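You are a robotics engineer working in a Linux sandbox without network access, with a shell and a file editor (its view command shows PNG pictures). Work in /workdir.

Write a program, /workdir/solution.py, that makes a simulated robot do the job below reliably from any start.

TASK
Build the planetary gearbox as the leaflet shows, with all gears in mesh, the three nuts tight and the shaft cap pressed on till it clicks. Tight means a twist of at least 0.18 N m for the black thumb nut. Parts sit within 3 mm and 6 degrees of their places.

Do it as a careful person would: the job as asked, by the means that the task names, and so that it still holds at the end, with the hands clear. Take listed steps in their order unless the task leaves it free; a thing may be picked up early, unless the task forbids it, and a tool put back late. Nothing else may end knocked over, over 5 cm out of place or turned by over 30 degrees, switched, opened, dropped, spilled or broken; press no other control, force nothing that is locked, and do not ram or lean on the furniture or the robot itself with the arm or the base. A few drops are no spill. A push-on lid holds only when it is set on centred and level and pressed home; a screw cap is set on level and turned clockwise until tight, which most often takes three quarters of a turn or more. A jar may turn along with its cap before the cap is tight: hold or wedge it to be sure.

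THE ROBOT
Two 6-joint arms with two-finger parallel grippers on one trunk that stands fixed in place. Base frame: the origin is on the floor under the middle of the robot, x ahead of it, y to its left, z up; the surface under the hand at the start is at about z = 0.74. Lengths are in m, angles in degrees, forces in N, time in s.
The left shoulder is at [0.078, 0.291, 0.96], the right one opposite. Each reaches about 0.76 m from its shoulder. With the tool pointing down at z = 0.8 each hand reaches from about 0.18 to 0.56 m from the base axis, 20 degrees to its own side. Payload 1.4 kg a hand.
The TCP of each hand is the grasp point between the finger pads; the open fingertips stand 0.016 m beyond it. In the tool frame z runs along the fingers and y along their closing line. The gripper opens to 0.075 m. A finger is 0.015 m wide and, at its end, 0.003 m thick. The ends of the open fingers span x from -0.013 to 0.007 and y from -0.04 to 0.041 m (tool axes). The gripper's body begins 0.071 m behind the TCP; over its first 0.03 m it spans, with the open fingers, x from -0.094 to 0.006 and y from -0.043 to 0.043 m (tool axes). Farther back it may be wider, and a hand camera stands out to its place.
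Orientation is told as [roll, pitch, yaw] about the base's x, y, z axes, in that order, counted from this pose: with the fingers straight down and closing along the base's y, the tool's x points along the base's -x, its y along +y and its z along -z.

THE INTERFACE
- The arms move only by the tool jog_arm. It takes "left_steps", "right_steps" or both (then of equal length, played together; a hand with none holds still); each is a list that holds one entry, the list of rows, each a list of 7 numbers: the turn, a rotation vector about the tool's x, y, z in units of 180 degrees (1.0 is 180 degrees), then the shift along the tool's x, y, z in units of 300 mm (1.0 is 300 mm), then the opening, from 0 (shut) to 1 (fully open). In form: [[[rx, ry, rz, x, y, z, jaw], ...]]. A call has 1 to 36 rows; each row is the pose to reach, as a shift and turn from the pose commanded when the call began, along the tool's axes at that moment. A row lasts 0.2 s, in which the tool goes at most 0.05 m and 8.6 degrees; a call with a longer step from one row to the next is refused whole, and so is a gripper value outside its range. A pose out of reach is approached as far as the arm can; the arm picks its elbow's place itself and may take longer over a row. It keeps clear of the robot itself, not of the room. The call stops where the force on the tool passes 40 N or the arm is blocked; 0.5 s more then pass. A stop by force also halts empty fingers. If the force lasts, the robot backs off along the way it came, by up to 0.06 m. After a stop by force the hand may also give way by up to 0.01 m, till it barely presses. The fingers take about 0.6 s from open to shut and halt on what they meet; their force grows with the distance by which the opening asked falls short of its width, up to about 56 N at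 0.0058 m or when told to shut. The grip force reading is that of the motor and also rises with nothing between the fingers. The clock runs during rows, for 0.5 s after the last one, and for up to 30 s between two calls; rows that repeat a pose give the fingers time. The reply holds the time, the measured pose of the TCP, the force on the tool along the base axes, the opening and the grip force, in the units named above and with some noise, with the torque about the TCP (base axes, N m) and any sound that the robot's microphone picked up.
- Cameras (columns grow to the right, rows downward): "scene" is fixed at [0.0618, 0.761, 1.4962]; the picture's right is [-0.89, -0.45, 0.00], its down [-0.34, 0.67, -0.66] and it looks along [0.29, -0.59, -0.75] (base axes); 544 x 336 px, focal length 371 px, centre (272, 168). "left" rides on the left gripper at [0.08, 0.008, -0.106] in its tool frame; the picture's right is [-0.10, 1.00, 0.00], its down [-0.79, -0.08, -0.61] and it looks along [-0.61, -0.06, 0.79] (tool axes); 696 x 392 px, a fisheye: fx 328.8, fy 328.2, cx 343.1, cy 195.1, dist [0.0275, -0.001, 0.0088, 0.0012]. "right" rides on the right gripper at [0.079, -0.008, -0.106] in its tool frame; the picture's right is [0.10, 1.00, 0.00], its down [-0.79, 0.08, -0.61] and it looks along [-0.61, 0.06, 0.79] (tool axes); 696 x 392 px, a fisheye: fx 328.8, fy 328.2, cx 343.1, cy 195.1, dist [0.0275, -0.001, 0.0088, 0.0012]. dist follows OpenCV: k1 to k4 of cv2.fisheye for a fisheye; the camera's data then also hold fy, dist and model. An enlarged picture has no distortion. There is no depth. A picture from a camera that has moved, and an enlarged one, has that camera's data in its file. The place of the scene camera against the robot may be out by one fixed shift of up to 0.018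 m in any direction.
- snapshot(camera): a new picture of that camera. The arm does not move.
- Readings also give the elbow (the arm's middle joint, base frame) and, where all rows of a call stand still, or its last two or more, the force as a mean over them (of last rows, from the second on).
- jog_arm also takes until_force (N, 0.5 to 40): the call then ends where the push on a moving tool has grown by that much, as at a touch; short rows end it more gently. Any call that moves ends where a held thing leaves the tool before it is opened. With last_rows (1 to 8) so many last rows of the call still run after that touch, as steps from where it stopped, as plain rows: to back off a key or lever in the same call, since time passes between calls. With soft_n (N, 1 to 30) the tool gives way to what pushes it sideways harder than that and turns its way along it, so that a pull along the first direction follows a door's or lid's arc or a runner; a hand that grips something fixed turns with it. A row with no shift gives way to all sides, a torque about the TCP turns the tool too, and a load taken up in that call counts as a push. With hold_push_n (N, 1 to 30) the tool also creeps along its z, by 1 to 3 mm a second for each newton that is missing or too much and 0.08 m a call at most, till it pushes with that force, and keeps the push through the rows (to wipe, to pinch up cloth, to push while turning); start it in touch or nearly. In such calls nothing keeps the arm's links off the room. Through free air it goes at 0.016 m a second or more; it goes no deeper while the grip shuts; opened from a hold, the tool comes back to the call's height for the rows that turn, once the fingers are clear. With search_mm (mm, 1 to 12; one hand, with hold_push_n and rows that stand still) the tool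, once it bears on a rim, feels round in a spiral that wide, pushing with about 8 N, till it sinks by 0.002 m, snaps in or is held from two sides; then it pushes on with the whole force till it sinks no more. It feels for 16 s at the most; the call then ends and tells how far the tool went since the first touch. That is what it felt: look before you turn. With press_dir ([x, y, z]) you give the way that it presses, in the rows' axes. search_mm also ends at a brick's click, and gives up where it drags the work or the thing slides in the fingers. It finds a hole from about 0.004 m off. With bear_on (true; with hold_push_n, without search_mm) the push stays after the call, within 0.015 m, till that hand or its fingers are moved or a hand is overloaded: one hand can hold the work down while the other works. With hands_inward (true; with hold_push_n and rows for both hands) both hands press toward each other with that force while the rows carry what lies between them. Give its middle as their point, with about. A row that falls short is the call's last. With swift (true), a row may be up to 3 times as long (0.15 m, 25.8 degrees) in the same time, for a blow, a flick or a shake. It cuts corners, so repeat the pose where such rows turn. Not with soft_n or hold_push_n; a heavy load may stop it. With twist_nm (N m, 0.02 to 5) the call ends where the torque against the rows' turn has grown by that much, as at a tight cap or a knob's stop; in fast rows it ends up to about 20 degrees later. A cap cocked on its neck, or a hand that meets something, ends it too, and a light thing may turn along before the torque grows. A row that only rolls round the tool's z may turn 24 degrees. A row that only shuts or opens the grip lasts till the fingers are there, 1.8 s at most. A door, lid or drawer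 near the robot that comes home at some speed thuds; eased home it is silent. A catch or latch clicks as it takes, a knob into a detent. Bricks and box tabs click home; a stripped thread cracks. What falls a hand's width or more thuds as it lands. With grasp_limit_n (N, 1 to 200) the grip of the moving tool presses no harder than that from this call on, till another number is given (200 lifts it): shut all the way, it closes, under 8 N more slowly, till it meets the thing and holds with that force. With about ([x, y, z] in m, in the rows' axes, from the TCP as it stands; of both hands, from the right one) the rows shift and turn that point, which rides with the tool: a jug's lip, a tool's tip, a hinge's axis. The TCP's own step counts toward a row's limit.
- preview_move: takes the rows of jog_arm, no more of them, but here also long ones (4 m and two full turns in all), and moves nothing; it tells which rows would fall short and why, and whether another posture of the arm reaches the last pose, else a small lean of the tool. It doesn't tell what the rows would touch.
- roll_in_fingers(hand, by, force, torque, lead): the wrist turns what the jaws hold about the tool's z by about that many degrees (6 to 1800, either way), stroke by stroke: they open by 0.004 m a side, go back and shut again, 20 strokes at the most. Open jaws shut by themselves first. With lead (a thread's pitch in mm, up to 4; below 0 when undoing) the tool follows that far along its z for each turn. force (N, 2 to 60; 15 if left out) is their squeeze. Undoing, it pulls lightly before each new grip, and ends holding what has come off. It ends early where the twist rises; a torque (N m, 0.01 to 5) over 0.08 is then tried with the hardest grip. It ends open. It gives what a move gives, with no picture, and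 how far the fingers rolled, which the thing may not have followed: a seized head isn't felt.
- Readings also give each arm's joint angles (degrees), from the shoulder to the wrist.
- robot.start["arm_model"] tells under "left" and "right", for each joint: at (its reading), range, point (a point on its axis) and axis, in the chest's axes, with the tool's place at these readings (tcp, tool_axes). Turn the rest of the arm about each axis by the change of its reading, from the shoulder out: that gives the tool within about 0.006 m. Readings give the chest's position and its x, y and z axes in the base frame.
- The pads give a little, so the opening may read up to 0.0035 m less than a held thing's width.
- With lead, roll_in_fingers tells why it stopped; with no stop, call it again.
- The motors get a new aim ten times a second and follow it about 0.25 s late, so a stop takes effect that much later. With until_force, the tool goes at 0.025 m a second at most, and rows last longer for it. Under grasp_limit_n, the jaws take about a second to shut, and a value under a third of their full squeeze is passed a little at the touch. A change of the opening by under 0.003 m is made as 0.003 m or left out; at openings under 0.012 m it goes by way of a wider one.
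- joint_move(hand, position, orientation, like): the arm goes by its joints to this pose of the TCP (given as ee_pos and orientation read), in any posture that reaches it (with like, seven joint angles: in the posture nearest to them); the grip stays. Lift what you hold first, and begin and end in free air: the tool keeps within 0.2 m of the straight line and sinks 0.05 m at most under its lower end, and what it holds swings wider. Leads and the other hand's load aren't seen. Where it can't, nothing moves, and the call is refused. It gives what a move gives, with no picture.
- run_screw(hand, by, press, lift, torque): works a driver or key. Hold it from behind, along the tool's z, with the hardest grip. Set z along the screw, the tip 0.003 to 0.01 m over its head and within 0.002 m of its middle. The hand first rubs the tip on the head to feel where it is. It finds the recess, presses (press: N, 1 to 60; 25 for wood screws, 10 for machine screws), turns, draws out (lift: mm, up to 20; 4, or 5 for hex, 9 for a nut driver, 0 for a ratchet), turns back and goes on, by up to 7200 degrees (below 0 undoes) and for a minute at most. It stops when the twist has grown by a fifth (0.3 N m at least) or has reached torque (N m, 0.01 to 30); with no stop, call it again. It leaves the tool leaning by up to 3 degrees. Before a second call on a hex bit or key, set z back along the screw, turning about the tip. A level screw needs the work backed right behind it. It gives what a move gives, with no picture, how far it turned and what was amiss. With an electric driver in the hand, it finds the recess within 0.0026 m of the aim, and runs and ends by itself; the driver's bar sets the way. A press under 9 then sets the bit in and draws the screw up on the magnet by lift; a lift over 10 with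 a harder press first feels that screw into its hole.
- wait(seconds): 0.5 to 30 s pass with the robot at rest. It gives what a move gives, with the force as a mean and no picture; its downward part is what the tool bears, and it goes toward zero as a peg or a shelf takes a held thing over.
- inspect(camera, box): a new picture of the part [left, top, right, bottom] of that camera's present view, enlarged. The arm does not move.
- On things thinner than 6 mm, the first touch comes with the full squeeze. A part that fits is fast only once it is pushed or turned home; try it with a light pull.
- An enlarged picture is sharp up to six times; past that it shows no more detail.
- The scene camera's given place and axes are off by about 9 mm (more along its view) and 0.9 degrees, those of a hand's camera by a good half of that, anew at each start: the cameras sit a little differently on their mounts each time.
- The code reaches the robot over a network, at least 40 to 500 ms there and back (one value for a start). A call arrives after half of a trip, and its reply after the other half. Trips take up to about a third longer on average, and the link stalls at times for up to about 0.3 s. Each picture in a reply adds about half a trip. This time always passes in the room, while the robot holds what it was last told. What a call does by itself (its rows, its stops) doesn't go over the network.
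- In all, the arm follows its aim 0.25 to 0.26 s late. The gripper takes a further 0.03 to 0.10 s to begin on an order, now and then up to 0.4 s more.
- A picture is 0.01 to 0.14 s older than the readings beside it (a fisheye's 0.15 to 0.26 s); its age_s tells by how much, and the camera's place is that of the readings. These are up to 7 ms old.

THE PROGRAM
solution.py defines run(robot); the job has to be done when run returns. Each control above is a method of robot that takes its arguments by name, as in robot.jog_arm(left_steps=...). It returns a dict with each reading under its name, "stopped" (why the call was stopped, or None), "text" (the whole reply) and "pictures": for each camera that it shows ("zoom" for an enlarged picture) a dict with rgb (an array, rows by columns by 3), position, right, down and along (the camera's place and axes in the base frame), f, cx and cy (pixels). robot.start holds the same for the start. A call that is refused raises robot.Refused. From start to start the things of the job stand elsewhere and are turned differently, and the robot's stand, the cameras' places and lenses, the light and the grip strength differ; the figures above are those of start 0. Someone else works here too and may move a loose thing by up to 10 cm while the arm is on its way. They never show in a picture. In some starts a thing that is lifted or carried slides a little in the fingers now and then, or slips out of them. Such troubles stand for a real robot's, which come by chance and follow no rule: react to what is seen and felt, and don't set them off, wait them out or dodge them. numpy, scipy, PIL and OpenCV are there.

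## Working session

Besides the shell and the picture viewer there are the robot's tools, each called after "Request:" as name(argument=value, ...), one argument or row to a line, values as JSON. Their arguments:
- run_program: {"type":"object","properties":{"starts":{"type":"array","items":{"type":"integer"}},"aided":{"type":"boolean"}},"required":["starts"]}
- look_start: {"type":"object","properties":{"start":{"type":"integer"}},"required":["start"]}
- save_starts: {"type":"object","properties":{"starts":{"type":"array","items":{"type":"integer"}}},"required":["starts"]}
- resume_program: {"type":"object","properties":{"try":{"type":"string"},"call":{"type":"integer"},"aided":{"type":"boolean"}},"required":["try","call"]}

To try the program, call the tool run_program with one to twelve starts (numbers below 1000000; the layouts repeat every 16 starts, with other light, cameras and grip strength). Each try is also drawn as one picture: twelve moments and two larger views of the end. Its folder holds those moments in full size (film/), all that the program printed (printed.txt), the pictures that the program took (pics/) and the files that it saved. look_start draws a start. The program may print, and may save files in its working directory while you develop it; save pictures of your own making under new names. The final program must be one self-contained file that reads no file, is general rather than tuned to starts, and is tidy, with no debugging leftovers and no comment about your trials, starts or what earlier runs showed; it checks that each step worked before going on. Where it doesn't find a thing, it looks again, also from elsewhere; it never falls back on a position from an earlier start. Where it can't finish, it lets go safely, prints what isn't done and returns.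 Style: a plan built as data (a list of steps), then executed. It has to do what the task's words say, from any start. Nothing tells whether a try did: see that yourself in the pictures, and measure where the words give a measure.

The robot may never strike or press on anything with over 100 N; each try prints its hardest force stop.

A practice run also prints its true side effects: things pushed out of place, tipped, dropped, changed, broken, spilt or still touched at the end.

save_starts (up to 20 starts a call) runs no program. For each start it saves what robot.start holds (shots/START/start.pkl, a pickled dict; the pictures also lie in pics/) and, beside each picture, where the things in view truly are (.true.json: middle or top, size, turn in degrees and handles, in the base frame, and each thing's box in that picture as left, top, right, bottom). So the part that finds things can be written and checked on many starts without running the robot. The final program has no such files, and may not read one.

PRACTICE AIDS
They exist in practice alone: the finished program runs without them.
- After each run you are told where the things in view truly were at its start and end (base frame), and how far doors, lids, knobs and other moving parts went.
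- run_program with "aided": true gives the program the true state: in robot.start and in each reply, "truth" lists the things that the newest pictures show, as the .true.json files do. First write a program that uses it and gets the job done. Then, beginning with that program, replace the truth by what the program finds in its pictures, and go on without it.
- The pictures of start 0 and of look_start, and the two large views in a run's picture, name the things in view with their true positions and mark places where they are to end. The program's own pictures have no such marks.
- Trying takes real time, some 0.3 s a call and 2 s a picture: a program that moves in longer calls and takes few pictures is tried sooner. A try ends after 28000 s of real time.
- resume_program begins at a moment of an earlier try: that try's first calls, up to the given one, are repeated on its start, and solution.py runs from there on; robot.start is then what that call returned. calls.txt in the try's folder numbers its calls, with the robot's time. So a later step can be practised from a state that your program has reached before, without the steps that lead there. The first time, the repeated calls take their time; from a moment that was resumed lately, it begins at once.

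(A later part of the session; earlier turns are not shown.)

```bash
cd /workdir; ls runs | tail -15; cmp solution.py solution_final_v11.py && echo same; wc -l solution.py; cat runs/044_start123/printed.txt; ls runs/044_start123 runs/044_start123/pics | tail -40
```

```text
042_start22
042_start23
043_start19
044_start122
044_start123
044_start124
044_start125
044_start126
044_start127
044_start128
044_start129
044_start130
044_start131
044_start132
044_start133
same
1986 solution.py
the cap on the shaft: the grip on the cap missed
the cap on the shaft: the grip on the cap missed
the cap on the shaft: the grip on the cap missed
the cap on the shaft: the grip on the cap missed
the cap on the shaft: the grip on the cap missed
the cap on the shaft: the grip on the cap missed
the cap on the shaft: the grip on the cap missed
the cap on the shaft: the cap doesn't lie as it did
not done: the cap on the shaft, pressing the cap home
841_zoom.json
841_zoom.png
843_zoom.json
843_zoom.png
844_zoom.json
844_zoom.png
848_zoom.json
848_zoom.png
849_zoom.json
849_zoom.png
851_zoom.json
851_zoom.png
857_zoom.json
857_zoom.png
859_zoom.json
859_zoom.png
866_zoom.json
866_zoom.png
868_zoom.json
868_zoom.png
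874_zoom.json
874_zoom.png
876_zoom.json
876_zoom.png
882_zoom.json
882_zoom.png
884_zoom.json
884_zoom.png
890_zoom.json
890_zoom.png
893_zoom.json
893_zoom.png
899_zoom.json
899_zoom.png
901_zoom.json
901_zoom.png
907_zoom.json
907_zoom.png
909_zoom.json
909_zoom.png
```

```bash
cd /workdir; ls runs/044_start123; tail -90 runs/044_start123/calls.txt | cut -c1-260
```

```text
calls.txt
film
film.png
pics
printed.txt
solution.py
756 1651.0 s inspect
757 1653.4 s jog_arm
758 1655.1 s jog_arm
759 1656.4 s jog_arm
760 1658.7 s jog_arm
761 1659.2 s inspect
762 1659.7 s inspect
763 1662.4 s jog_arm
764 1666.3 s jog_arm
765 1666.8 s inspect
766 1671.6 s jog_arm
767 1672.1 s inspect
768 1675.1 s jog_arm
769 1676.2 s jog_arm
770 1679.6 s jog_arm
771 1682.9 s jog_arm
772 1683.4 s inspect
773 1687.2 s jog_arm
774 1687.7 s inspect
775 1688.2 s inspect
776 1690.9 s jog_arm
777 1691.4 s inspect
778 1694.9 s jog_arm
779 1695.4 s inspect
780 1696.0 s inspect
781 1698.4 s jog_arm
782 1699.8 s jog_arm
783 1701.5 s jog_arm
784 1702.0 s inspect
785 1702.6 s inspect
786 1709.5 s jog_arm
787 1710.0 s inspect
788 1713.0 s jog_arm
789 1714.1 s jog_arm
790 1715.2 s jog_arm
791 1718.5 s jog_arm
792 1722.5 s jog_arm
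793 1722.9 s inspect
794 1729.5 s jog_arm
795 1729.9 s inspect
796 1732.8 s jog_arm
797 1733.9 s jog_arm
798 1735.0 s jog_arm
799 1738.3 s jog_arm
800 1742.3 s jog_arm
801 1742.7 s inspect
802 1755.9 s jog_arm
803 1756.4 s inspect
804 1759.3 s jog_arm
805 1760.4 s jog_arm
806 1761.5 s jog_arm
807 1764.8 s jog_arm
808 1769.0 s jog_arm
809 1769.4 s inspect
810 1782.5 s jog_arm
811 1783.0 s inspect
812 1786.0 s jog_arm
813 1787.1 s jog_arm
814 1788.2 s jog_arm
815 1791.5 s jog_arm
816 1795.4 s jog_arm
817 1795.9 s inspect
818 1809.0 s jog_arm
819 1809.5 s inspect
820 1812.4 s jog_arm
821 1813.5 s jog_arm
822 1814.6 s jog_arm
823 1817.9 s jog_arm
824 1821.8 s jog_arm
825 1822.3 s inspect
826 1835.5 s jog_arm
827 1836.0 s inspect
828 1838.9 s jog_arm
829 1840.0 s jog_arm
830 1841.1 s jog_arm
831 1844.4 s jog_arm
832 1848.5 s jog_arm
833 1849.0 s inspect
834 1862.4 s jog_arm
835 1862.9 s inspect
836 1865.9 s jog_arm
837 1867.0 s jog_arm
838 1868.1 s jog_arm
839 1871.4 s jog_arm
840 1875.5 s jog_arm
841 1876.0 s inspect
842 1889.1 s jog_arm
843 1889.6 s inspect
844 1892.6 s jog_arm
845 1896.3 s jog_arm
```

```bash
cd /workdir; cat src/j_work.py
```

```text
# ------------------------------------------------------------------ taking parts and putting them in their seats

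IN_HAND = [0.5, 0.5, 0.4, 0.7, 0.7, 1.5]
SLID = [3, 3, 3, 5, 5, 5]
PIVOTS = [turned(pose(), (0, angle, 0), NIP) for angle in (14, -14, 28, -28)]  # of a wide part about the fingers' closing line
SEATED = [0.3, 0.3, 0.25, 0.15, 0.15, 0.3]
UNSEATED = [0.5, 0.5, 6, 3, 3, 10]
TURNING = ("red carrier", "yellow carrier", "planet", "sun", "crank", "nut", "cap")
HOST_PLAY = {"red carrier": 15, "yellow carrier": 15, "sun": 3}  # by how much it may have turned between two looks
HOPS = [(0, 0, 0), (0, 0, 0), (0, 0, -5), (0, 0, 5), (-1.5, 0, 0), (1.5, 0, 0), (0, 1.5, 0), (0, -1.5, 0), (0, 0, 0),
        (-3, 0, 0), (3, 0, 0)]  # ahead, aside and round, where a hole is missed
ANY_YAW = range(0, 360, 15)
HANDY, SIDEWAYS = 380.0, np.array([-110, -90, -70, 70, 90, 110])  # reach and yaws at which a hand can tilt both ways
SLOW = 12.0
RESTING = 5.0  # N of upward force from which a held part may have come down on something
AWKWARD = 3.5  # the cost of a way from which a detour is considered


class Workshop(Scene):
    """The moves that the building is made of."""

    def __init__(self, robot, kinds):
        super().__init__(robot, kinds)
        self.seated, self.vacant = [], []
        self.troubles = Trouble, robot.Refused, ValueError, cv2.error  # the last two: a fit that can't be computed

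    def rise(self, arm, level=SAFE):
        if arm.at()[2, 3] < level - 2:
            arm.move(arm.overhead(arm.at(), level), stride=SLOW, rest=2)
            arm.take_bearings()

    def grasp(self, arm, body, grip):
        """Looks at a part from just above, goes down and shuts the fingers on it."""
        self.use(arm).opening = grip.opening
        planned, clear = body.at(), UP * (body.shape.height - grip.tips + 12)
        self.travel(arm, shifted(planned @ grip.hold, clear + 12 * UP), rest=2)
        if not self.track(arm, self.view_of(arm, body, 25), body, PUSHED):
            if body.parent:
                self.locate(body, PUSHED)
            else:
                self.lose(body)
            raise Trouble(f"the {body.kind} isn't seen where it was")
        tool = body.at() @ grip.hold
        if norm(difference(tool, planned @ grip.hold)) > 14 or headroom(tool, grip.opening, Room(self.things()).points, 0.0) > 2.5:
            raise Trouble(f"the {body.kind} doesn't lie as it did")
        arm.move(shifted(tool, clear), tool, stride=8, rest=2, until_force=30)
        if arm.at()[2, 3] > tool[2, 3] + 5:
            self.note_snags(arm)
            raise Trouble(f"the fingers met something beside the {body.kind}")
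        arm.set_opening(0)
        if not arm.holds(grip.width):
            self.belief.loosen(body.slot, PUSHED)
            if arm.gap > grip.width:
                self.note_snags(arm)
            raise Trouble(f"the grip on the {body.kind} missed")

    def note_snags(self, arm):
        """Keeps later grips away from where the fingertips stand."""
        for along, side in itertools.product((-4, 5), (-1, 1)):
            snag = Body(self.belief, "snag")
            snag.anchor = upright(apply(arm.at(), (along, side * (arm.gap / 2 + 1), 16)) - snag.shape.height * UP)
            self.snags.append(snag)

    def take(self, way):
        body, arm, grip = way.body, way.arm, way.grip
        self.grasp(arm, body, grip)
        if body.parent is None and body is not self.base and not body.fallen() and lean_of(body.at()) < 2:
            self.vacant.append((body.at(), body.shape.radius))
        body.gripped(arm, apply(grip.hold, NIP), IN_HAND)
        arm.load, arm.grip = body, grip

    def carry(self, arm, to):
        """Takes the held part up over all things, and across until it hangs over a pose."""
        level = OVER_ALL + 0.25 * arm.load.shape.radius + arm.grip.hold[2, 3]
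        self.rise(arm, level)
        self.travel(arm, arm.overhead(to @ arm.grip.hold, level), rest=2)

    def let_go(self, arm, host, at, sigmas):
        body, arm.load = arm.load, None
        body.attach(host, at, sigmas)
        arm.set_opening(arm.grip.width + OPEN_TO_LEAVE)
        self.rise(arm)

    def spare_seats(self, body):
        """The places on the table where parts have lain that are free and have room for this one."""
        others = [other for other in self.bodies if other is not body]
        return [Seat(None, home[:3, 3], ANY_YAW if radius > body.shape.radius + 5 else [yaw_of(home)], home[2, 3])
                for home, radius in self.vacant if radius >= body.shape.radius
                and not any(norm(other.at()[:2, 3] - home[:2, 3]) < min(radius, other.shape.radius) + 15 for other in others)]

    def put_aside(self, arm, seats):
        """Sets the held part down on the table, which levels it, in the easiest of some places."""
        body, grip = arm.load, arm.grip
        room = Room(self.things(but=body))
        rated = [(*room.landing(arm, grip.hold, grip.width, seat), seat) for seat in seats]
        cost, yaw, _, seat = min(rated, key=lambda entry: entry[0], default=(np.inf, 0, 0, None))
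        if cost == np.inf:
            raise Trouble(f"there is no place to put the {body.kind} down")
        self.carry(arm, seat.at(yaw))
        arm.move(seat.at(yaw, 10 + 0.4 * body.shape.radius) @ grip.hold, stride=20)
        arm.move(seat.at(yaw, -1) @ grip.hold, stride=3, rest=2, until_force=20)
        self.let_go(arm, None, seat.at(yaw), [3, 3, 1, 0.2, 0.2, 5])

    def relay(self, way):
        """Moves a part to another place on the table."""
        self.take(way)
        self.put_aside(way.arm, [way.seat._replace(yaws=[way.yaw])])

    def way_up(self, body):
        """The way that turns a fallen part about the fingers' closing line as near to upright as one grip allows."""
        shape, others = body.shape, Room(self.things(but=body)).points
        spots = [home[:3, 3] for home, _ in self.vacant if norm(others[:, :2] - home[:2, 3]).min() > shape.radius + 5]
        spots.sort(key=lambda spot: abs(norm(spot[:2] - self.arm_for(spot).shoulder[:2]) - HANDY) + norm(spot - body.at()[:3, 3]) / 4)
        for turn in (80, 65, 50, 0):
            righting = shape.leaning(max(shape.lean - turn, 10)) @ inverse(shape.rest)
            seats = [Seat(None, spot, self.arm_for(spot).bearing(spot) + SIDEWAYS, spot[2], righting=righting)
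                     for spot in (*spots[:3], body.at()[:3, 3])]
            for way in ways_to(seats, self.arms, self.things(), [body]):
                if way.cost < np.inf:
                    dlog("WAY UP", shape.lean, turn, way.arm.side, way.grip.tilt, way.seat.place, way.yaw)
                    return way
        self.lose(body)
        raise Trouble(f"there is no way to take the fallen {body.kind}")

    def stand_up(self, kind):
        """Finds the loose parts of a kind and turns over those that have fallen until they stand."""
        for _ in range(4):
            self.find(kind)
            fallen = [body for body in self.loose(kind) if body.fallen()]
            if not fallen:
                return
            self.relay(self.way_up(fallen[0]))
            self.lose(fallen[0])
            self.look_for([kind])
        raise Trouble(f"the {kind} has fallen over and can't be stood up")

    def free_spot(self, wish):
        """The place nearest to a wish where the base has bare table all round it, or None."""
        tool = self.vantage(self.left, wish, 350)
        if tool is None:
            return None
        self.travel(self.use(self.left), tool, rest=2)
        overview = Overview(self.left)
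        hues = cv2.medianBlur(overview.rgb, 9) + 1.0
        hues /= hues.sum(2, keepdims=True)
        from_base = norm(GROUND[..., :2] - self.base.at()[:2, 3])
        around = overview.valid & (np.abs(from_base - 92) < 6)
        if not around.any():
            return None
        bare = (overview.valid & (norm(hues - np.median(hues[around], axis=0)) < 0.04)) | (from_base < 88)
        room = CELL * cv2.distanceTransform(bare.astype(np.uint8), cv2.DIST_L2, 5)
        best = np.unravel_index((norm(GROUND - wish) + 6 * np.maximum(92 - room, 0)).argmin(), room.shape)
        return GROUND[best] if room[best] > 80 else None

    def stand_base(self):
        """Sets the base down near the arms, turned so that its posts are least in the left hand's way."""
        at = self.base.at()
        wish = np.array([max(min(body.at()[0, 3] for body in self.bodies) + 35, 330), at[1, 3], TABLE])
        spot = self.free_spot(wish) if at[0, 3] > wish[0] + 25 else None
        place = at[:3, 3] if spot is None else np.r_[spot[:2], at[2, 3]]
        turn = wrap(self.left.bearing(place) + 30 - yaw_of(at), 60)
        if norm(place - at[:3, 3]) < 15 and abs(turn) < 10:
            return
        way, = ways_to([Seat(None, place, [yaw_of(at) + turn], place[2])], self.arms, self.things(), [self.base])
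        if way.cost == np.inf:
            raise Trouble("the base is out of reach")
        self.take(way)
        arm, end = way.arm, way.seat.at(way.yaw) @ way.grip.hold
        arm.move(shifted(arm.at(), 14 * UP), stride=5)
        arm.move(shifted(end, 12 * UP), stride=SLOW, swing=4)
        arm.move(end, stride=3, rest=2)
        at = self.base.at()
        self.let_go(arm, None, upright(np.r_[at[:2, 3], place[2]], yaw_of(at)), [4, 4, 1, 0.15, 0.15, 3])
        if not self.locate(self.base, PUSHED):
            raise Trouble("the base didn't get where it was to go")

    def watch(self, arm, seat, body, swings=(), pivots=()):
        """Takes one picture of the gearbox, which may have swung round, and a part, which may have pivoted in the hand.
        Returns whether the part was seen."""
        self.belief.loosen(self.base.slot, [0.3, 0.3, 0, 0, 0, 0.2])
        middle = 0.65 * apply(body.at(), UP * body.shape.height / 3) + 0.35 * apply(self.base.at(), 40 * UP)
        view = arm.look(middle, 80)
        if not self.track(arm, view, self.base, PUSHED, swings):
            raise Trouble("the gearbox isn't seen where it was")
        if seat.host is not self.base:
            self.belief.loosen(seat.host.slot, [0.05, 0.05, 0, 0, 0, 1])
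            self.track(arm, view, seat.host, [0, 0, 0, 0, 0, HOST_PLAY[seat.host.kind]])
        return self.track(arm, view, body, SLID if body is arm.load else UNSEATED, pivots)

    def line_up(self, arm, seat, yaw, above):
        """Brings the held part to a height over its seat, looking and correcting until it is there. Returns its yaw."""
        body = arm.load
        for attempt in range(5):
            if not self.watch(arm, seat, body, pivots=PIVOTS if not attempt and body.shape.radius > 30 else ()):
                raise Trouble(f"the {body.kind} isn't seen in the hand")
            if lean_of(arm.grip.hold @ body.local()) > 11:
                raise Trouble(f"the {body.kind} has tipped in the fingers")
            yaw = seat.meshed(yaw)
            miss = difference(body.at(), seat.at(yaw, above))
            dlog("miss", miss)
            if norm(miss[:2]) < 0.9 + 0.25 * attempt and -2.5 < miss[2] < 4.5 and norm(miss[3:]) < 2 + 0.5 * attempt:
                return yaw
            goal, height = seat.at(yaw, above) @ inverse(body.local()), max(miss[2], 0)
            if height > 2.5 and arm.force[2] > RESTING:
                height += 3
                arm.move(shifted(arm.aim(), UP * height), stride=5, rest=2)
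            if attempt:
                arm.take_bearings(0.7)
            arm.move(arm.overhead(goal, goal[2, 3] + height), goal, stride=SLOW, rest=3)
        raise Trouble(f"the {body.kind} can't be lined up with its seat")

    def insert(self, arm, seat):
        """Carries the held part over its seat and slides it on as far as the hand can follow. Returns its yaw."""
        body = arm.load
        cost, yaw, above = Room(self.things(but=body)).landing(arm, inverse(body.local()), arm.grip.width, seat)
        if cost == np.inf:
            raise Trouble(f"the {body.kind} can't be brought to its seat as it is held")

        def tool(height, turn=0.0):
            return seat.at(yaw + turn, height) @ inverse(body.local())

        def lower(height, *stations, **options):
            """Whether the part gets down to a height."""
            arm.move(*stations, rest=2, until_force=28, **options)
            dlog("lower", height, difference(body.at(), seat.at(yaw, height)))
            return difference(body.at(), seat.at(yaw, height))[2] + 0.3 * arm.force[2] < 4.2

        self.carry(arm, seat.at(yaw))
        if seat.rim:
            inward = seat._replace(place=seat.place * (0.95, 0.95, 1))  # keeps the teeth off the rim
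            yaw = self.line_up(arm, inward, yaw, seat.rim + 5)
            arm.move(inward.at(yaw, seat.depth() + 5) @ inverse(body.local()), stride=5, rest=2)
        entered = max(above, seat.depth() - 8)
        for ahead, aside, turn in HOPS:
            yaw = self.line_up(arm, seat, yaw, seat.depth() + 5)
            hop = spin(UP * angles_of(arm.at())[0]) @ (ahead, aside, 0)
            if lower(entered, shifted(tool(seat.depth() + 3, turn), hop), shifted(tool(entered - 1, turn), hop), stride=2.5):
                break
            arm.move(shifted(arm.aim(), UP * (seat.depth() + 7 - entered)), stride=5, rest=2)
            arm.take_bearings()
        else:
            raise Trouble(f"the {body.kind} doesn't slide on")
        if entered > above + 1:
            self.belief.loosen(body.slot, [1, 1, 0.5, 0.5, 0.5, 0.5])
            self.watch(arm, seat, body)
            yaw = seat.meshed(yaw)
            dlog("entered", difference(body.at(), seat.at(yaw, entered)))
            if not lower(above, tool(above), stride=5) and body.kind in TURNING:
                lower(above, *(tool(above + 2, turn) for turn in (-6, 6, -12, 12, 0)), tool(above), swing=3)
        return yaw

    def sits(self, arm, seat, body, yaw):
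        """Whether a part that was let go is down in its seat; in doubt, most of three looks decide."""
        votes = []
        for tool in (arm.aim(), *(self.vantage(arm, seat.at(0)[:3, 3], 240, turn) for turn in (60, -60))):
            if tool is None:
                continue
            if norm(difference(tool, arm.aim())) > 1:
                self.travel(arm, tool, rest=2)
            body.attach(seat.host, seat.at(yaw), np.add(SEATED, [0, 0, 0, 0, 0, 4 * (body.kind in TURNING)]))
            if self.watch(arm, seat, body):
                miss = difference(body.at(), seat.at(yaw_of(body.local())))
                dlog("sits", body.kind, miss)
                votes.append(norm(miss[:2]) < 2.5 and -4 < miss[2] < 2.2 and norm(miss[3:5]) < 6)
            if sum(votes) > len(votes) / 2:
                return True
        if not votes:
            self.locate(body, UNSEATED)
        return False

    def detour(self, body, direct):
        """A way to a spare place from which a part gets to its seat more easily than it does now, or None."""
        def to_go(way, at):
            return min(way.cost, 20 + norm(at[:2, 3] - direct.seat.at(0)[:2, 3]) / 25)

        others, least, best = self.things(but=body), to_go(direct, body.at()) - 1.5, None
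        for way in ways_to(self.spare_seats(body), self.arms, self.things(), [body]):
            if 0.3 * way.cost < least:
                there = Body(Belief(), body.kind)
                there.anchor = way.seat.at(way.yaw)
                cost = 0.3 * way.cost + to_go(*ways_to([direct.seat], self.arms, [*others, there], [there]), there.at())
                if cost < least:
                    least, best = cost, way
        return best

    def way_for(self, kind, seats):
        """The way to the hardest of some seats, after moving a part to a better place if that helps."""
        for detours_left in (2, 1, 0):
            loose = [body for body in self.loose(kind) if body.parent] or self.loose(kind)
            way = max(ways_to(seats, self.arms, self.things(), loose), key=lambda way: way.cost)
            body = way.body or min(loose, key=lambda body: norm(body.at()[:2, 3] - self.base.at()[:2, 3]))
            detour = self.detour(body, way) if way.cost > AWKWARD and detours_left else None
            dlog("WAY", way.arm and (way.arm.side, way.grip.tilt, way.grip.opening), "cost %.1f" % way.cost, detour and ("DETOUR", detour.arm.side, detour.grip.tilt, detour.seat.place, detour.cost))
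            if detour is None:
                break
            self.relay(detour)
        if way.cost == np.inf:
            self.snags.clear()
            self.locate(body, PUSHED)
            raise Trouble(f"there is no way to bring the {kind} to its seat")
        return way

    def fit(self, kind, seats_of):
        """Takes a part of a kind and puts it into one of its seats that is still free."""
        self.stand_up(kind)
        host = seats_of(self)[0].host
        if host is not self.base:
            self.visit(self.working, host, [0, 0, 0, 0, 0, 15])
        taken = [body.at()[:3, 3] for body in self.seated if body.kind == kind]
        way = self.way_for(kind, [seat for seat in seats_of(self) if all(norm(place - seat.at(0)[:3, 3]) > 9 for place in taken)])
        arm, body, seat = way.arm, way.body, way.seat
        self.take(way)
        for listener in self.arms:
            listener.heard.clear()
        yaw = self.insert(arm, seat)
        self.let_go(arm, seat.host, seat.at(yaw), SEATED)
        if not self.sits(arm, seat, body, yaw):
            raise Trouble(f"the {kind} doesn't sit in its seat")
        body.attach(seat.host, seat.at(yaw_of(body.local())), SEATED)
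        self.seated.append(body)
        body.seat = seat
        if kind not in TURNING:
            self.base.shape = self.base.shape.joined(body.shape, upright(seat.place))
            self.bodies.remove(body)

    def unload(self, arm):
        """Puts aside what a hand holds, or notes that it has been lost."""
        if arm.load and arm.holds(arm.grip.width):
            self.put_aside(arm, self.spare_seats(arm.load))
        elif arm.load:
            body, arm.load = arm.load, None
            body.attach(None, upright((*body.at()[:2, 3], TABLE), yaw_of(body.at())), UNKNOWN_PLACE)
            body.upset = True
            self.lose(body)

    def release(self, arm):
        """Opens the fingers, after lowering what they may still hold until it rests."""
        body, arm.load = arm.load, None
        if body:
            arm.move(shifted(arm.at(), UP * min(TABLE - body.at()[2, 3], 0)), stride=4, until_force=15)
        if arm.opening == 0:
            arm.set_opening(arm.gap + OPEN_TO_LEAVE)

    def recover(self):
        """After a trouble: gets the hand empty and up, makes sure of the gearbox, and looks for what has gone astray."""
        self.working.mishaps.append(self.working.at())
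        for move in (self.unload, self.release, self.rise):
            move(self.working)
        if self.base in self.missing or not self.locate(self.base, PUSHED):
            self.find("base")
        self.look_for({body.kind for body in self.astray()})

    def leave(self):
        """Gets the hand empty and clear of the work, going on past any trouble."""
        for move in (self.unload, self.release, self.rise, self.park):
            try:
                move(self.working)
            except self.troubles as trouble:
                print(f"leaving: {trouble}")
```

```bash
cd /workdir; cat src/i_ways.py; cat src/f_arm.py
```

```text
# ------------------------------------------------------------------ choosing an arm, a grip and a way to the seat

NIP = np.array([0.5, 0.0, 12.5])
TILTS = (0, 10, 20, 28, 36, 44, 49)
BACK_TILTS = (-12, -24, -30, -36)
ROUND = range(0, 180, 15)
GRIPS = {  # where in the part, direction of closing, width, height of the fingertips
    "base": [((0, 0), a, 8, 92) for a in ROUND],
    "spacer": [((0, 0), a, 16, 2) for a in ROUND],
    "red carrier": [(polar(21, a), a + 90, 17, 2.5) for a in THIRDS],
    "yellow carrier": [(polar(21, a), a + 90, 17, 21) for a in THIRDS],
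    "ring": [(polar(51, a + b), a + b, 6, 13.5) for a in THIRDS for b in (30, 45, 60, 75, 90)],
    "planet": [((0, 0), a, 16, 11.5) for a in ROUND],
    "sun": [((0, 0), a, 18, 23) for a in ROUND],
    "bridge": [(polar(r, a), a + 90, 18, 1.8) for a in THIRDS for r in (30, 42)],
    "nut": [((0, 0), a, 26, 5) for a in ROUND],
    "crank": [((0, 0), a, 28, 2) for a in (75, 90, 105)] + [((38, 0), a, 14, 16) for a in ROUND],
    "cap": [((0, 0), a, 19, 3.5) for a in ROUND],
}
OPEN_TO_LEAVE = 8.0
OVER_ALL = TABLE + SHAFT_TOP + 10  # the least height of a carried part
TOOTH = 30  # degrees from one tooth of a planet or sun to the next
SHOULDER_PLATE = np.array(list(itertools.product(range(114, 163, 12), range(-440, 441, 10), [860])), float)
Take = namedtuple("Take", "cost wider higher aside")  # the fingers open less, grip higher and aside as room gets scarce
TAKES = [Take(0, 15, 0, 0), Take(1.5, 9, 0, 0), Take(2.5, 9, 3, 0), Take(3, 9, 2, 3), Take(3, 9, 2, -3)]
Way = namedtuple("Way", "cost body arm grip seat yaw")


class Grip:
    """A way to hold a part: the tool's pose in the part's frame."""

    def __init__(self, xy, closing, width, tips, tilt, wider):
        axes = attitude(closing - 90, tilt)
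        depth = ((NIP - FINGER[0].corners) @ axes[2]).max()
        self.hold = pose(np.r_[xy, tips + depth] - axes @ NIP, axes)
        self.width, self.tips, self.tilt, self.opening = width, tips, tilt, width + wider


def grips_of(body, take):
    places, tilts = (body.shape.grips, TILTS + BACK_TILTS) if body.fallen() else (GRIPS[body.kind], TILTS)
    return [Grip(xy + polar(take.aside, closing + 90), closing + flip, width, tips + take.higher, tilt, take.wider)
            for tilt in tilts for xy, closing, width, tips in places for flip in (0, 180)]


class Seat(namedtuple("Seat", "host place yaws entry gearing rim righting", defaults=[None, 0, pose()])):
    """Where a part is to go: a place in a host's frame, the yaws allowed there, the top of what it slides onto,
    the carrier whose turn its teeth follow and by what ratio, how high over the seat a rim stands close beside it,
    and how a fallen part is turned up."""

    def at(self, yaw, above=0.0):
        local = upright(self.place + above * UP, yaw) @ self.righting
        return self.host.at() @ local if self.host else local

    def depth(self):
        return self.entry - self.place[2]

    def meshed(self, yaw):
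        """The nearest yaw at which the teeth fit into the gaps."""
        return yaw + wrap(self.gearing[1] * yaw_of(self.gearing[0].local()) - yaw, TOOTH) if self.gearing else yaw


class Room:
    """Rates poses of the hand among the things as they stand."""

    def __init__(self, bodies):
        self.points = np.vstack([SHOULDER_PLATE, *(apply(body.at(), body.shape.skin) for body in bodies)])
        self.known = {}

    def rate(self, arm, tool, gap, most, level=SAFE, slant=False):
        """The strain of going down from a level to a pose, and how far short of it the hand has to stop, at most `most`."""
        key = (arm.side, gap, level, *np.round(tool[:3].ravel(), 1))
            self.known[key] = np.inf, 0.0
            if abs(tool[2, 1]) < 0.5 and arm.ease(tool) > 2:  # in a banked hand one finger would be caught under the part
                above = max(headroom(tool, gap, self.points, 2.0), TABLE - lowest_point(tool, gap))
                ease = min(arm.ease(shifted(tool, UP * rise)) for rise in (above, max(level - tool[2, 3], 0)))
                if ease > 2 or (slant and arm.ease(shifted(tool, 35 * UP)) > 2 and arm.ease(arm.overhead(tool, SAFE)) > 0):
                    self.known[key] = (np.clip(22 - ease, 0, 25) / 10) ** 2, above
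        strain, above = self.known[key]
        return (strain + above / 7 if above <= most else np.inf), above

    def landing(self, arm, hold, width, seat):
        """The cost, yaw and height of the best way to let a held part into a seat."""
        most, level = max(seat.depth() - 6, 1.5), max(SAFE, OVER_ALL + hold[2, 3] + 15) if seat.host else SAFE

        def rated(yaw):
            tool = seat.at(yaw) @ hold
            cost, above = self.rate(arm, tool, width + OPEN_TO_LEAVE, most, level)
            if cost < np.inf:
                cost, above = max((cost, above), self.rate(arm, tool, width, most, level))
            return cost + arm.dislike(tool) + bool(seat.gearing) * max(above - 7, 0), yaw, above

        return min(rated(seat.meshed(yaw)) for yaw in seat.yaws)


def takings(arms, things, candidates, take):
    """The ways to take one of some parts, cheapest first: cost, part, arm and grip."""
    room, found = Room(things), []
    for body, arm in itertools.product(candidates, arms):
        at = body.at()
        for grip in grips_of(body, take) if norm(at[:2, 3] - arm.shoulder[:2]) < 720 else ():
            strain, _ = room.rate(arm, at @ grip.hold, grip.opening, 1.0, slant=body.parent is None)
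            if strain < np.inf:
                found.append((take.cost + ((grip.tilt - 10) / 12) ** 2 + strain + arm.dislike(at @ grip.hold), body, arm, grip))
    return sorted(found, key=lambda taking: taking[0])


def ways_to(seats, arms, things, candidates):
    """For each seat, the cheapest way to bring one of some parts there; where there is none, its cost is endless."""
    room = Room([thing for thing in things if thing not in candidates])
    ways = [Way(np.inf, None, None, None, seat, None) for seat in seats]
    for take in TAKES:
        for cost, body, arm, grip in takings(arms, things, candidates, take) if any(take.cost < way.cost for way in ways) else ():
            for k, way in enumerate(ways):
                if cost < way.cost:
                    landing, yaw, _ = room.landing(arm, grip.hold, grip.width, way.seat)
                    if cost + landing < way.cost:
                        ways[k] = Way(cost + landing, body, arm, grip, way.seat, yaw)
    return ways
# ------------------------------------------------------------------ what is believed of the arms and the parts


class Trouble(Exception):
    """A step didn't go as meant."""


class Belief:
    """One Gaussian over all the small corrections: the arms' errors and the places of the parts."""

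    def __init__(self):
        self.mean, self.spread = np.zeros(0), np.zeros((0, 0))

    def add(self, sigmas):
        slot = np.arange(len(sigmas)) + len(self.mean)
        self.mean = np.r_[self.mean, np.zeros(len(sigmas))]
        self.spread = block_diag(self.spread, np.diag(np.square(sigmas)))
        return slot

    def renew(self, slot, sigmas, kept=0.0):
        """Forgets all but a share of what was known of some corrections."""
        self.mean[slot] *= kept
        self.spread[slot] *= kept
        self.spread[:, slot] *= kept
        self.loosen(slot, np.sqrt(1 - kept ** 2) * np.asarray(sigmas))

    def loosen(self, slot, sigmas):
        self.spread[slot, slot] += np.square(sigmas)

    def derive(self, slot, slopes, sigmas):
        """Makes some corrections stand for a linear function of all of them, and then some."""
        change = np.eye(len(self.mean))
        change[slot] = slopes
        self.mean[slot], self.spread = 0, change @ self.spread @ change.T
        self.loosen(slot, sigmas)

    def slopes(self, seen, slots):
        """How the pose that the function seen returns is nudged by each correction."""
        now, slopes = seen(), np.zeros((6, len(self.mean)))
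        for k in set(slots):
            self.mean[k] += 1e-3
            slopes[:, k] = difference(seen(), now) / 1e-3
            self.mean[k] -= 1e-3
        return slopes

    def absorb(self, slopes, before, step, after):
        """Takes in that a pose, expected with the spread before, lay a step away with the spread after."""
        gain = self.spread @ slopes.T @ np.linalg.inv(before)
        self.mean += gain @ step
        self.spread -= gain @ (before - after) @ gain.T
        self.spread = (self.spread + self.spread.T) / 2


class Body:
    """A part, at a pose that is told from what it rests on: the room, another part or a hand."""

    def __init__(self, belief, kind):
        self.belief, self.kind, self.shape = belief, kind, SHAPES[kind]
        self.slot = belief.add(np.zeros(6))
        self.parent, self.anchor = None, pose()
        self.lost_at, self.upset = None, False  # where it went astray, and whether it may have fallen over
        self.seat, self.wound = None, 0.0  # where it sits, and by how many degrees it has been screwed on

    def attach(self, parent, at, sigmas):
        self.parent, self.anchor = parent, inverse(parent.at()) @ at if parent else at
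        self.belief.renew(self.slot, sigmas)

    def gripped(self, arm, centre, sigmas):
        """Passes into a hand, whose fingers push a point of the part into the middle between them."""
        slopes = self.belief.slopes(lambda: inverse(arm.at()) @ self.at(), [*arm.slots(), *self.slots()])
        held = inverse(arm.at()) @ self.at()
        closing = held[1, :3]
        slopes[:3] -= np.outer(closing, closing @ slopes[:3])
        self.parent, self.anchor = arm, shifted(held, (0, -apply(held, centre)[1], 0))
        self.belief.derive(self.slot, slopes, sigmas)

    def fallen(self):
        return isinstance(self.shape, Fallen)

    def local(self):
        return nudged(self.anchor, self.belief.mean[self.slot])

    def at(self):
        return self.parent.at() @ self.local() if self.parent else self.local()

    def slots(self):
        return [*self.slot, *(self.parent.slots() if self.parent else ())]


# ------------------------------------------------------------------ the arms

UPPER_ARM, FOREARM, WRIST, ELBOW_OFFSET = 264.0, 252.3, 73.9, 13.75
TOOL_FROM_WRIST = np.array([44.0, 0.0, 166.4])
ARM_ERRORS = [8, 8, 5, 1, 1, 0.5, 0.3, 0.6, 0.6, 2.5, 1.5, 3, 1.5, 1.5]  # footing, joint zeros, sag of the wrist
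MOUNT_ERRORS = [4.5, 4.5, 7, 0.5, 0.5, 0.5]
JOINT_PLAY = [0.08, 0.04, 0.05, 0.08, 0.08, 0.1]
ELBOW_STEP = 8.0  # degrees a row
LEAST_BEND, WRIST_LIMIT = 14.0, 86.0
EASY_SPAN = 490.0  # from shoulder to knuckle, with the elbow well bent
PICTURE_AGE = 0.3  # s


def unit(degrees, a, b):
    return np.cos(np.radians(degrees)) * a + np.sin(np.radians(degrees)) * b


def arccos(value):
    return np.degrees(np.arccos(np.clip(value, -1, 1)))


def arctan(y, x):
    return np.degrees(np.arctan2(y, x))


def camera_of(picture):
    axes = Rotation.from_matrix(np.c_[picture["right"], picture["down"], picture["along"]])
    return pose(1000 * np.asarray(picture["position"]), axes.as_matrix())


class Arm:
    """An arm that is told true poses; it commands the readings that its learnt errors call for."""

    def __init__(self, robot, side, belief):
        self.robot, self.side, self.belief = robot, side, belief
        self.sign = 1 if side == "left" else -1
        self.shoulder = 1000 * np.array(robot.start["chest position"]) + (60, 300 * self.sign, 0)
        self.errors, self.mount_error, self.play = (belief.add(s) for s in (ARM_ERRORS, MOUNT_ERRORS, JOINT_PLAY))
        self.heard, self.mishaps = [], []
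        self.read(robot.wait(seconds=0.5))
        self.lens = robot.snapshot(camera=side)["pictures"][side]
        self.mount = inverse(self.reading) @ camera_of(self.lens)
        self.command, self.opening = self.reading, JAW
        self.load, self.grip, self.adrift = None, None, False

    def read(self, reply):
        bank, pitch, yaw = reply[self.side + "_orientation"]
        self.reading = pose(1000 * np.array(reply[self.side + "_ee_pos"]), attitude(yaw, -pitch, bank))
        self.gap = 1000 * reply[self.side + "_finger_gap"]
        self.force = np.array(reply[self.side + "_contact_force"])
        self.torque = np.array(reply[self.side + "_wrist_torque"])
        self.heard += [line for line in reply["text"].splitlines() if line.startswith("heard")]

    def posture(self, tool):
        """The bend of elbow and wrist and the roll for a reading of the tool, and each joint's point and axis."""
        x, _, z = tool[:3, :3].T
        wrist = apply(tool, -TOOL_FROM_WRIST)
        out = (wrist - self.shoulder) * (1, 1, 0)
        out /= norm(out)
        across = np.array([-out[1], out[0], 0])
        pitch = arctan(z @ out, z[2]) % 360
        shoulder, knuckle = self.shoulder + 20 * out, wrist - WRIST * unit(pitch, UP, out)
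        span = knuckle - shoulder
        bend = arccos((span @ span - UPPER_ARM ** 2 - FOREARM ** 2) / (2 * UPPER_ARM * FOREARM))
        rise = arctan(span @ out, span[2]) - arccos((UPPER_ARM ** 2 + span @ span - FOREARM ** 2) / (2 * UPPER_ARM * norm(span)))
        swing = unit(pitch + 90, UP, out)
        roll = arctan(x @ np.cross(z, swing), x @ swing)
        axes = [(self.shoulder, UP), (shoulder, across), (shoulder + UPPER_ARM * unit(rise, UP, out), across),
                (knuckle, across), (wrist, swing), (wrist, z)]
        return (bend, pitch - rise - bend - ELBOW_OFFSET, roll), axes

    def true(self, reading):
        """Where the tool really is at a reading."""
        errors = self.belief.mean[self.errors]
        _, axes = self.posture(reading)
        weight_at = apply(reading, (-44, 0, -96))
        sag = [errors[12 + k] * np.cross(weight_at - point, -0.009 * UP) @ axis for k, (point, axis) in enumerate(axes[3:5])]
        turns = errors[6:12] + self.belief.mean[self.play] + [0, 0, 0, *sag, 0]
        for (point, axis), turn in zip(axes[::-1], turns[::-1]):
            reading = turned(reading, axis * turn, point)
        return shifted(turned(reading, errors[3:6], self.shoulder), errors[:3])

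    def reading_for(self, tool, rounds=3):
        reading = tool
        for _ in range(rounds):
            reading = reading @ inverse(self.true(reading)) @ tool
        return reading

    def ease(self, tool):
        """Degrees to spare before a joint's limit at a true pose; below zero it is out of reach."""
        reading = self.reading_for(tool, 1)
        (bend, pitch, roll), _ = self.posture(reading)
        if reading[0, 3] < 170:
            return -90.0
        return min(bend - LEAST_BEND, 148 - bend, WRIST_LIMIT - abs(pitch), 115 - abs(roll))

    def span(self, tool):
        _, axes = self.posture(self.reading_for(tool, 1))
        return norm(axes[3][0] - axes[1][0])

    def inward(self, tool):
        return -np.r_[polar(1, self.bearing(tool[:3, 3])), 0]

    def relieved(self, tool, longest):
        """A pose drawn in until the arm's span is within bounds, and swung about the fingertips until its wrist is."""
        for _ in range(4):
            tool = shifted(tool, max(self.span(tool) - longest, 0) * self.inward(tool))
            (_, pitch, _), axes = self.posture(self.reading_for(tool, 1))
            tool = turned(tool, -0.8 * (pitch - np.clip(pitch, -WRIST_LIMIT, WRIST_LIMIT)) * axes[3][1], tool[:3, 3])
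            if abs(pitch) < WRIST_LIMIT and self.span(tool) < longest + 0.5:
                break
        return tool

    def overhead(self, tool, level):
        """Where the hand rises to from a pose: straight up to a level or, at the end of its reach, on a slant."""
        rise = max(level - tool[2, 3], 0)
        ends = [shifted(tool, rise * (UP + slant * self.inward(tool))) for slant in np.arange(0, 0.4, 0.03)]
        return next((end for end in ends if self.posture(self.reading_for(end, 1))[0][0] > LEAST_BEND), ends[0])

    def dislike(self, tool):
        """The cost of a pose for being like those at which something went wrong."""
        return 1.5 * sum(norm(bad[:2, 3] - tool[:2, 3]) < 40 and norm(rotvec(inverse(bad) @ tool)) < 16 for bad in self.mishaps)

    def at(self):
        return self.true(self.reading)

    def slots(self):
        return [*self.errors, *self.play]

    def camera(self):
        return self.at() @ nudged(self.mount, self.belief.mean[self.mount_error])

    def bearing(self, point):
        return arctan(*(point - self.shoulder)[1::-1])

    def aim(self):
        """The true pose that was last asked for."""
        return self.true(self.command)

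    def take_bearings(self, share=0.5):
        """In free air: makes up for a share of the arm's lag, or for all of it if a stop has left the command unknown."""
        lag = difference(self.reading, self.command)
        self.command, self.adrift = nudged(self.command, lag if self.adrift or norm(lag) > 14 else share * lag), False

    def holds(self, width):
        return width - 3.5 < self.gap < width + 1

    def follow(self, path, rest=1, **options):
        """Goes through true poses and openings of the fingers, one a row, and returns the last reply."""
        start, reading, aims = self.reading, self.command, []
        for entry in [*path, *path[-1:] * rest]:
            if np.isscalar(entry):
                self.opening = float(np.clip(entry, 0, JAW))
            else:
                reading = self.reading_for(entry)
            aims.append((reading, self.opening))
        while aims:
            steps = [(difference(reading, self.command), opening) for reading, opening in aims[:36]]
            count = next((k for k, (step, _) in enumerate(steps) if norm(step[3:]) > 168), len(steps))
            rows = [[*step[3:] / 180, *step[:3] / 300, opening / JAW] for step, opening in steps[:count]]
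            reply = self.robot.jog_arm(**{self.side + "_steps": [rows]}, **options)
            self.read(reply)
            cut_short = bool(reply["stopped"]) or "out of reach" in reply["text"]
            self.command, aims = (self.reading, []) if cut_short else (aims[count - 1][0], aims[count:])
            self.adrift |= cut_short
        self.belief.renew(self.play, JOINT_PLAY, 0.85 * np.exp(-norm(difference(self.reading, start)) / 100))
        if self.load and self.opening == 0 and self.gap < self.grip.width - 4:
            raise Trouble(f"the {self.load.kind} has slipped from the fingers")
        if cut_short and not reply["stopped"] and norm(difference(self.reading, reading)) > 8:
            raise Trouble("a pose is out of the arm's reach")
        return reply

    def line(self, start, end, stride, swing):
        """Poses from start to end, at most a stride (mm) and a swing (degrees) apart."""
        a, b, longest = angles_of(start), angles_of(end), max(self.span(start), self.span(end), EASY_SPAN)
        for angles, tool in ((a, start), (b, end)):
            angles[0] = self.bearing(tool[:3, 3]) + wrap(angles[0] - self.bearing(tool[:3, 3]))

        def between(share):
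            tool = pose(start[:3, 3] + share * (end[:3, 3] - start[:3, 3]), attitude(*(a + share * (b - a))))
            return self.relieved(tool, longest) if 0 < share < 1 else tool

        shares = np.linspace(0, 1, 5 + int(norm(difference(end, start)) / 25))
        marks = [between(share) for share in shares]
        steps = np.array([difference(after, before) for before, after in zip(marks, marks[1:])])
        bends = np.diff([self.posture(mark)[0][0] for mark in marks])
        rows = np.max([norm(steps[:, :3]) / stride, norm(steps[:, 3:]) / swing, np.abs(bends) / ELBOW_STEP], axis=0) + 1e-6
        ends = np.linspace(0, rows.sum(), int(rows.sum()) + 2)[1:]
        return [between(share) for share in np.interp(ends, np.r_[0, rows.cumsum()], shares)]

    def move(self, *stations, stride=30.0, swing=7.0, dwell=1, **options):
        """Goes in straight lines through some poses, dwelling at each for some rows."""
        path, here = [], self.aim()
        for station in stations:
            if norm(difference(station, here)) > 0.5 or (station is stations[-1] and not path):
                path += [*path[-1:] * dwell, *self.line(here, station, stride, swing)]
                here = station
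        return self.follow(path, **options)

    def set_opening(self, opening):
        self.follow([opening], rest=0)

    def pixels(self, points):
        """Where points show in the fisheye's picture."""
        seen = apply(inverse(self.camera()), points)
        aside = norm(seen[..., :2]) + 1e-9
        angle = np.arctan2(aside, seen[..., 2])
        angle = angle * np.polyval([*self.lens["dist"][::-1], 1], angle ** 2)
        return (angle / aside)[..., None] * seen[..., :2] * (self.lens["f"], self.lens["fy"]) + (self.lens["cx"], self.lens["cy"])

    def picture(self, control, name, **options):
        """A picture that was exposed with the arm at rest."""
        for _ in range(3):
            time.sleep(PICTURE_AGE)
            picture = control(camera=self.side, **options)["pictures"][name]
            before, self.reading = self.reading, camera_of(picture) @ inverse(self.mount)
            dlog("     crept", difference(self.reading, before))
            if norm(difference(self.reading, before)) < 1.5:
                break
        return picture

    def overview(self):
        return self.picture(self.robot.snapshot, self.side)["rgb"]

    def look(self, point, radius):
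        """An enlarged picture of the ball round a point, or of the nearest that the camera sees."""
        size = np.array(self.lens["rgb"].shape[1::-1])
        half = np.clip(self.lens["f"] * np.arctan2(radius, norm(point - self.camera()[:3, 3])), 58, size[1] / 2)
        middle = np.clip(self.pixels(point), half, size - half)
        zoom = self.picture(self.robot.inspect, "zoom", box=[int(v) for v in (*(middle - half), *(middle + half))])
        return View(zoom["rgb"], zoom["f"], zoom["cx"], zoom["cy"], self.camera())
```

View /workdir/runs/044_start123/film.png

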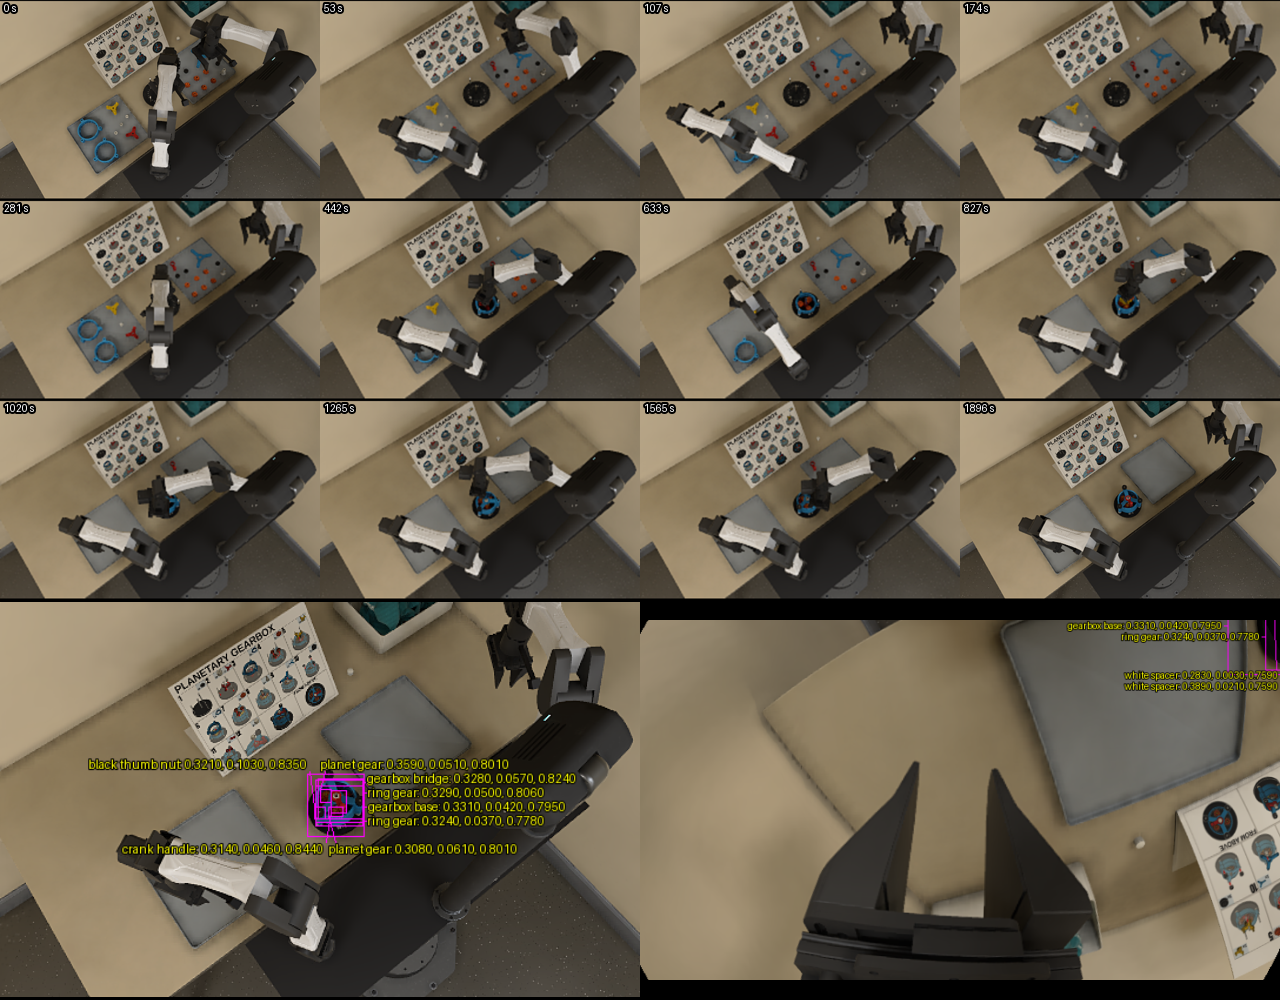

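```bash
cd /workdir; cat mont.py; P=runs/044_start123/pics; python mont.py /tmp/m123.png 4 0.5 $P/844_zoom.png $P/848_zoom.png $P/849_zoom.png $P/851_zoom.png $P/857_zoom.png $P/859_zoom.png $P/868_zoom.png $P/876_zoom.png $P/884_zoom.png $P/893_zoom.png $P/901_zoom.png $P/909_zoom.png; ls runs/044_start123/film; cat $P/851_zoom.json
```

```text
import sys, cv2, numpy as np
def mont(files, cols, out, scale=1.0):
    ims=[cv2.imread(f) if isinstance(f,str) else f for f in files]
    if scale!=1: ims=[cv2.resize(i,None,fx=scale,fy=scale,interpolation=cv2.INTER_AREA if scale<1 else cv2.INTER_CUBIC) for i in ims]
    h=max(i.shape[0] for i in ims); w=max(i.shape[1] for i in ims)
    rows=(len(ims)+cols-1)//cols
    M=np.zeros((rows*h,cols*w,3),np.uint8)
    for k,i in enumerate(ims):
        r,c=divmod(k,cols); M[r*h:r*h+i.shape[0],c*w:c*w+i.shape[1]]=i
    cv2.imwrite(out,M)
if __name__=='__main__':
    mont(sys.argv[4:],int(sys.argv[2]),sys.argv[1],float(sys.argv[3]))
00_0s.png
01_53s.png
02_107s.png
03_174s.png
04_281s.png
05_442s.png
06_633s.png
07_827s.png
08_1020s.png
09_1265s.png
10_1565s.png
11_1896s.png
{"position": [0.4927, -0.2394, 0.8606], "right": [0.1714, 0.9823, -0.0749], "down": [0.3894, 0.0023, 0.9211], "along": [0.9049, -0.187, -0.3822], "f": 1515.4, "cx": 314.7, "cy": 811.6, "age_s": 0.234}
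```

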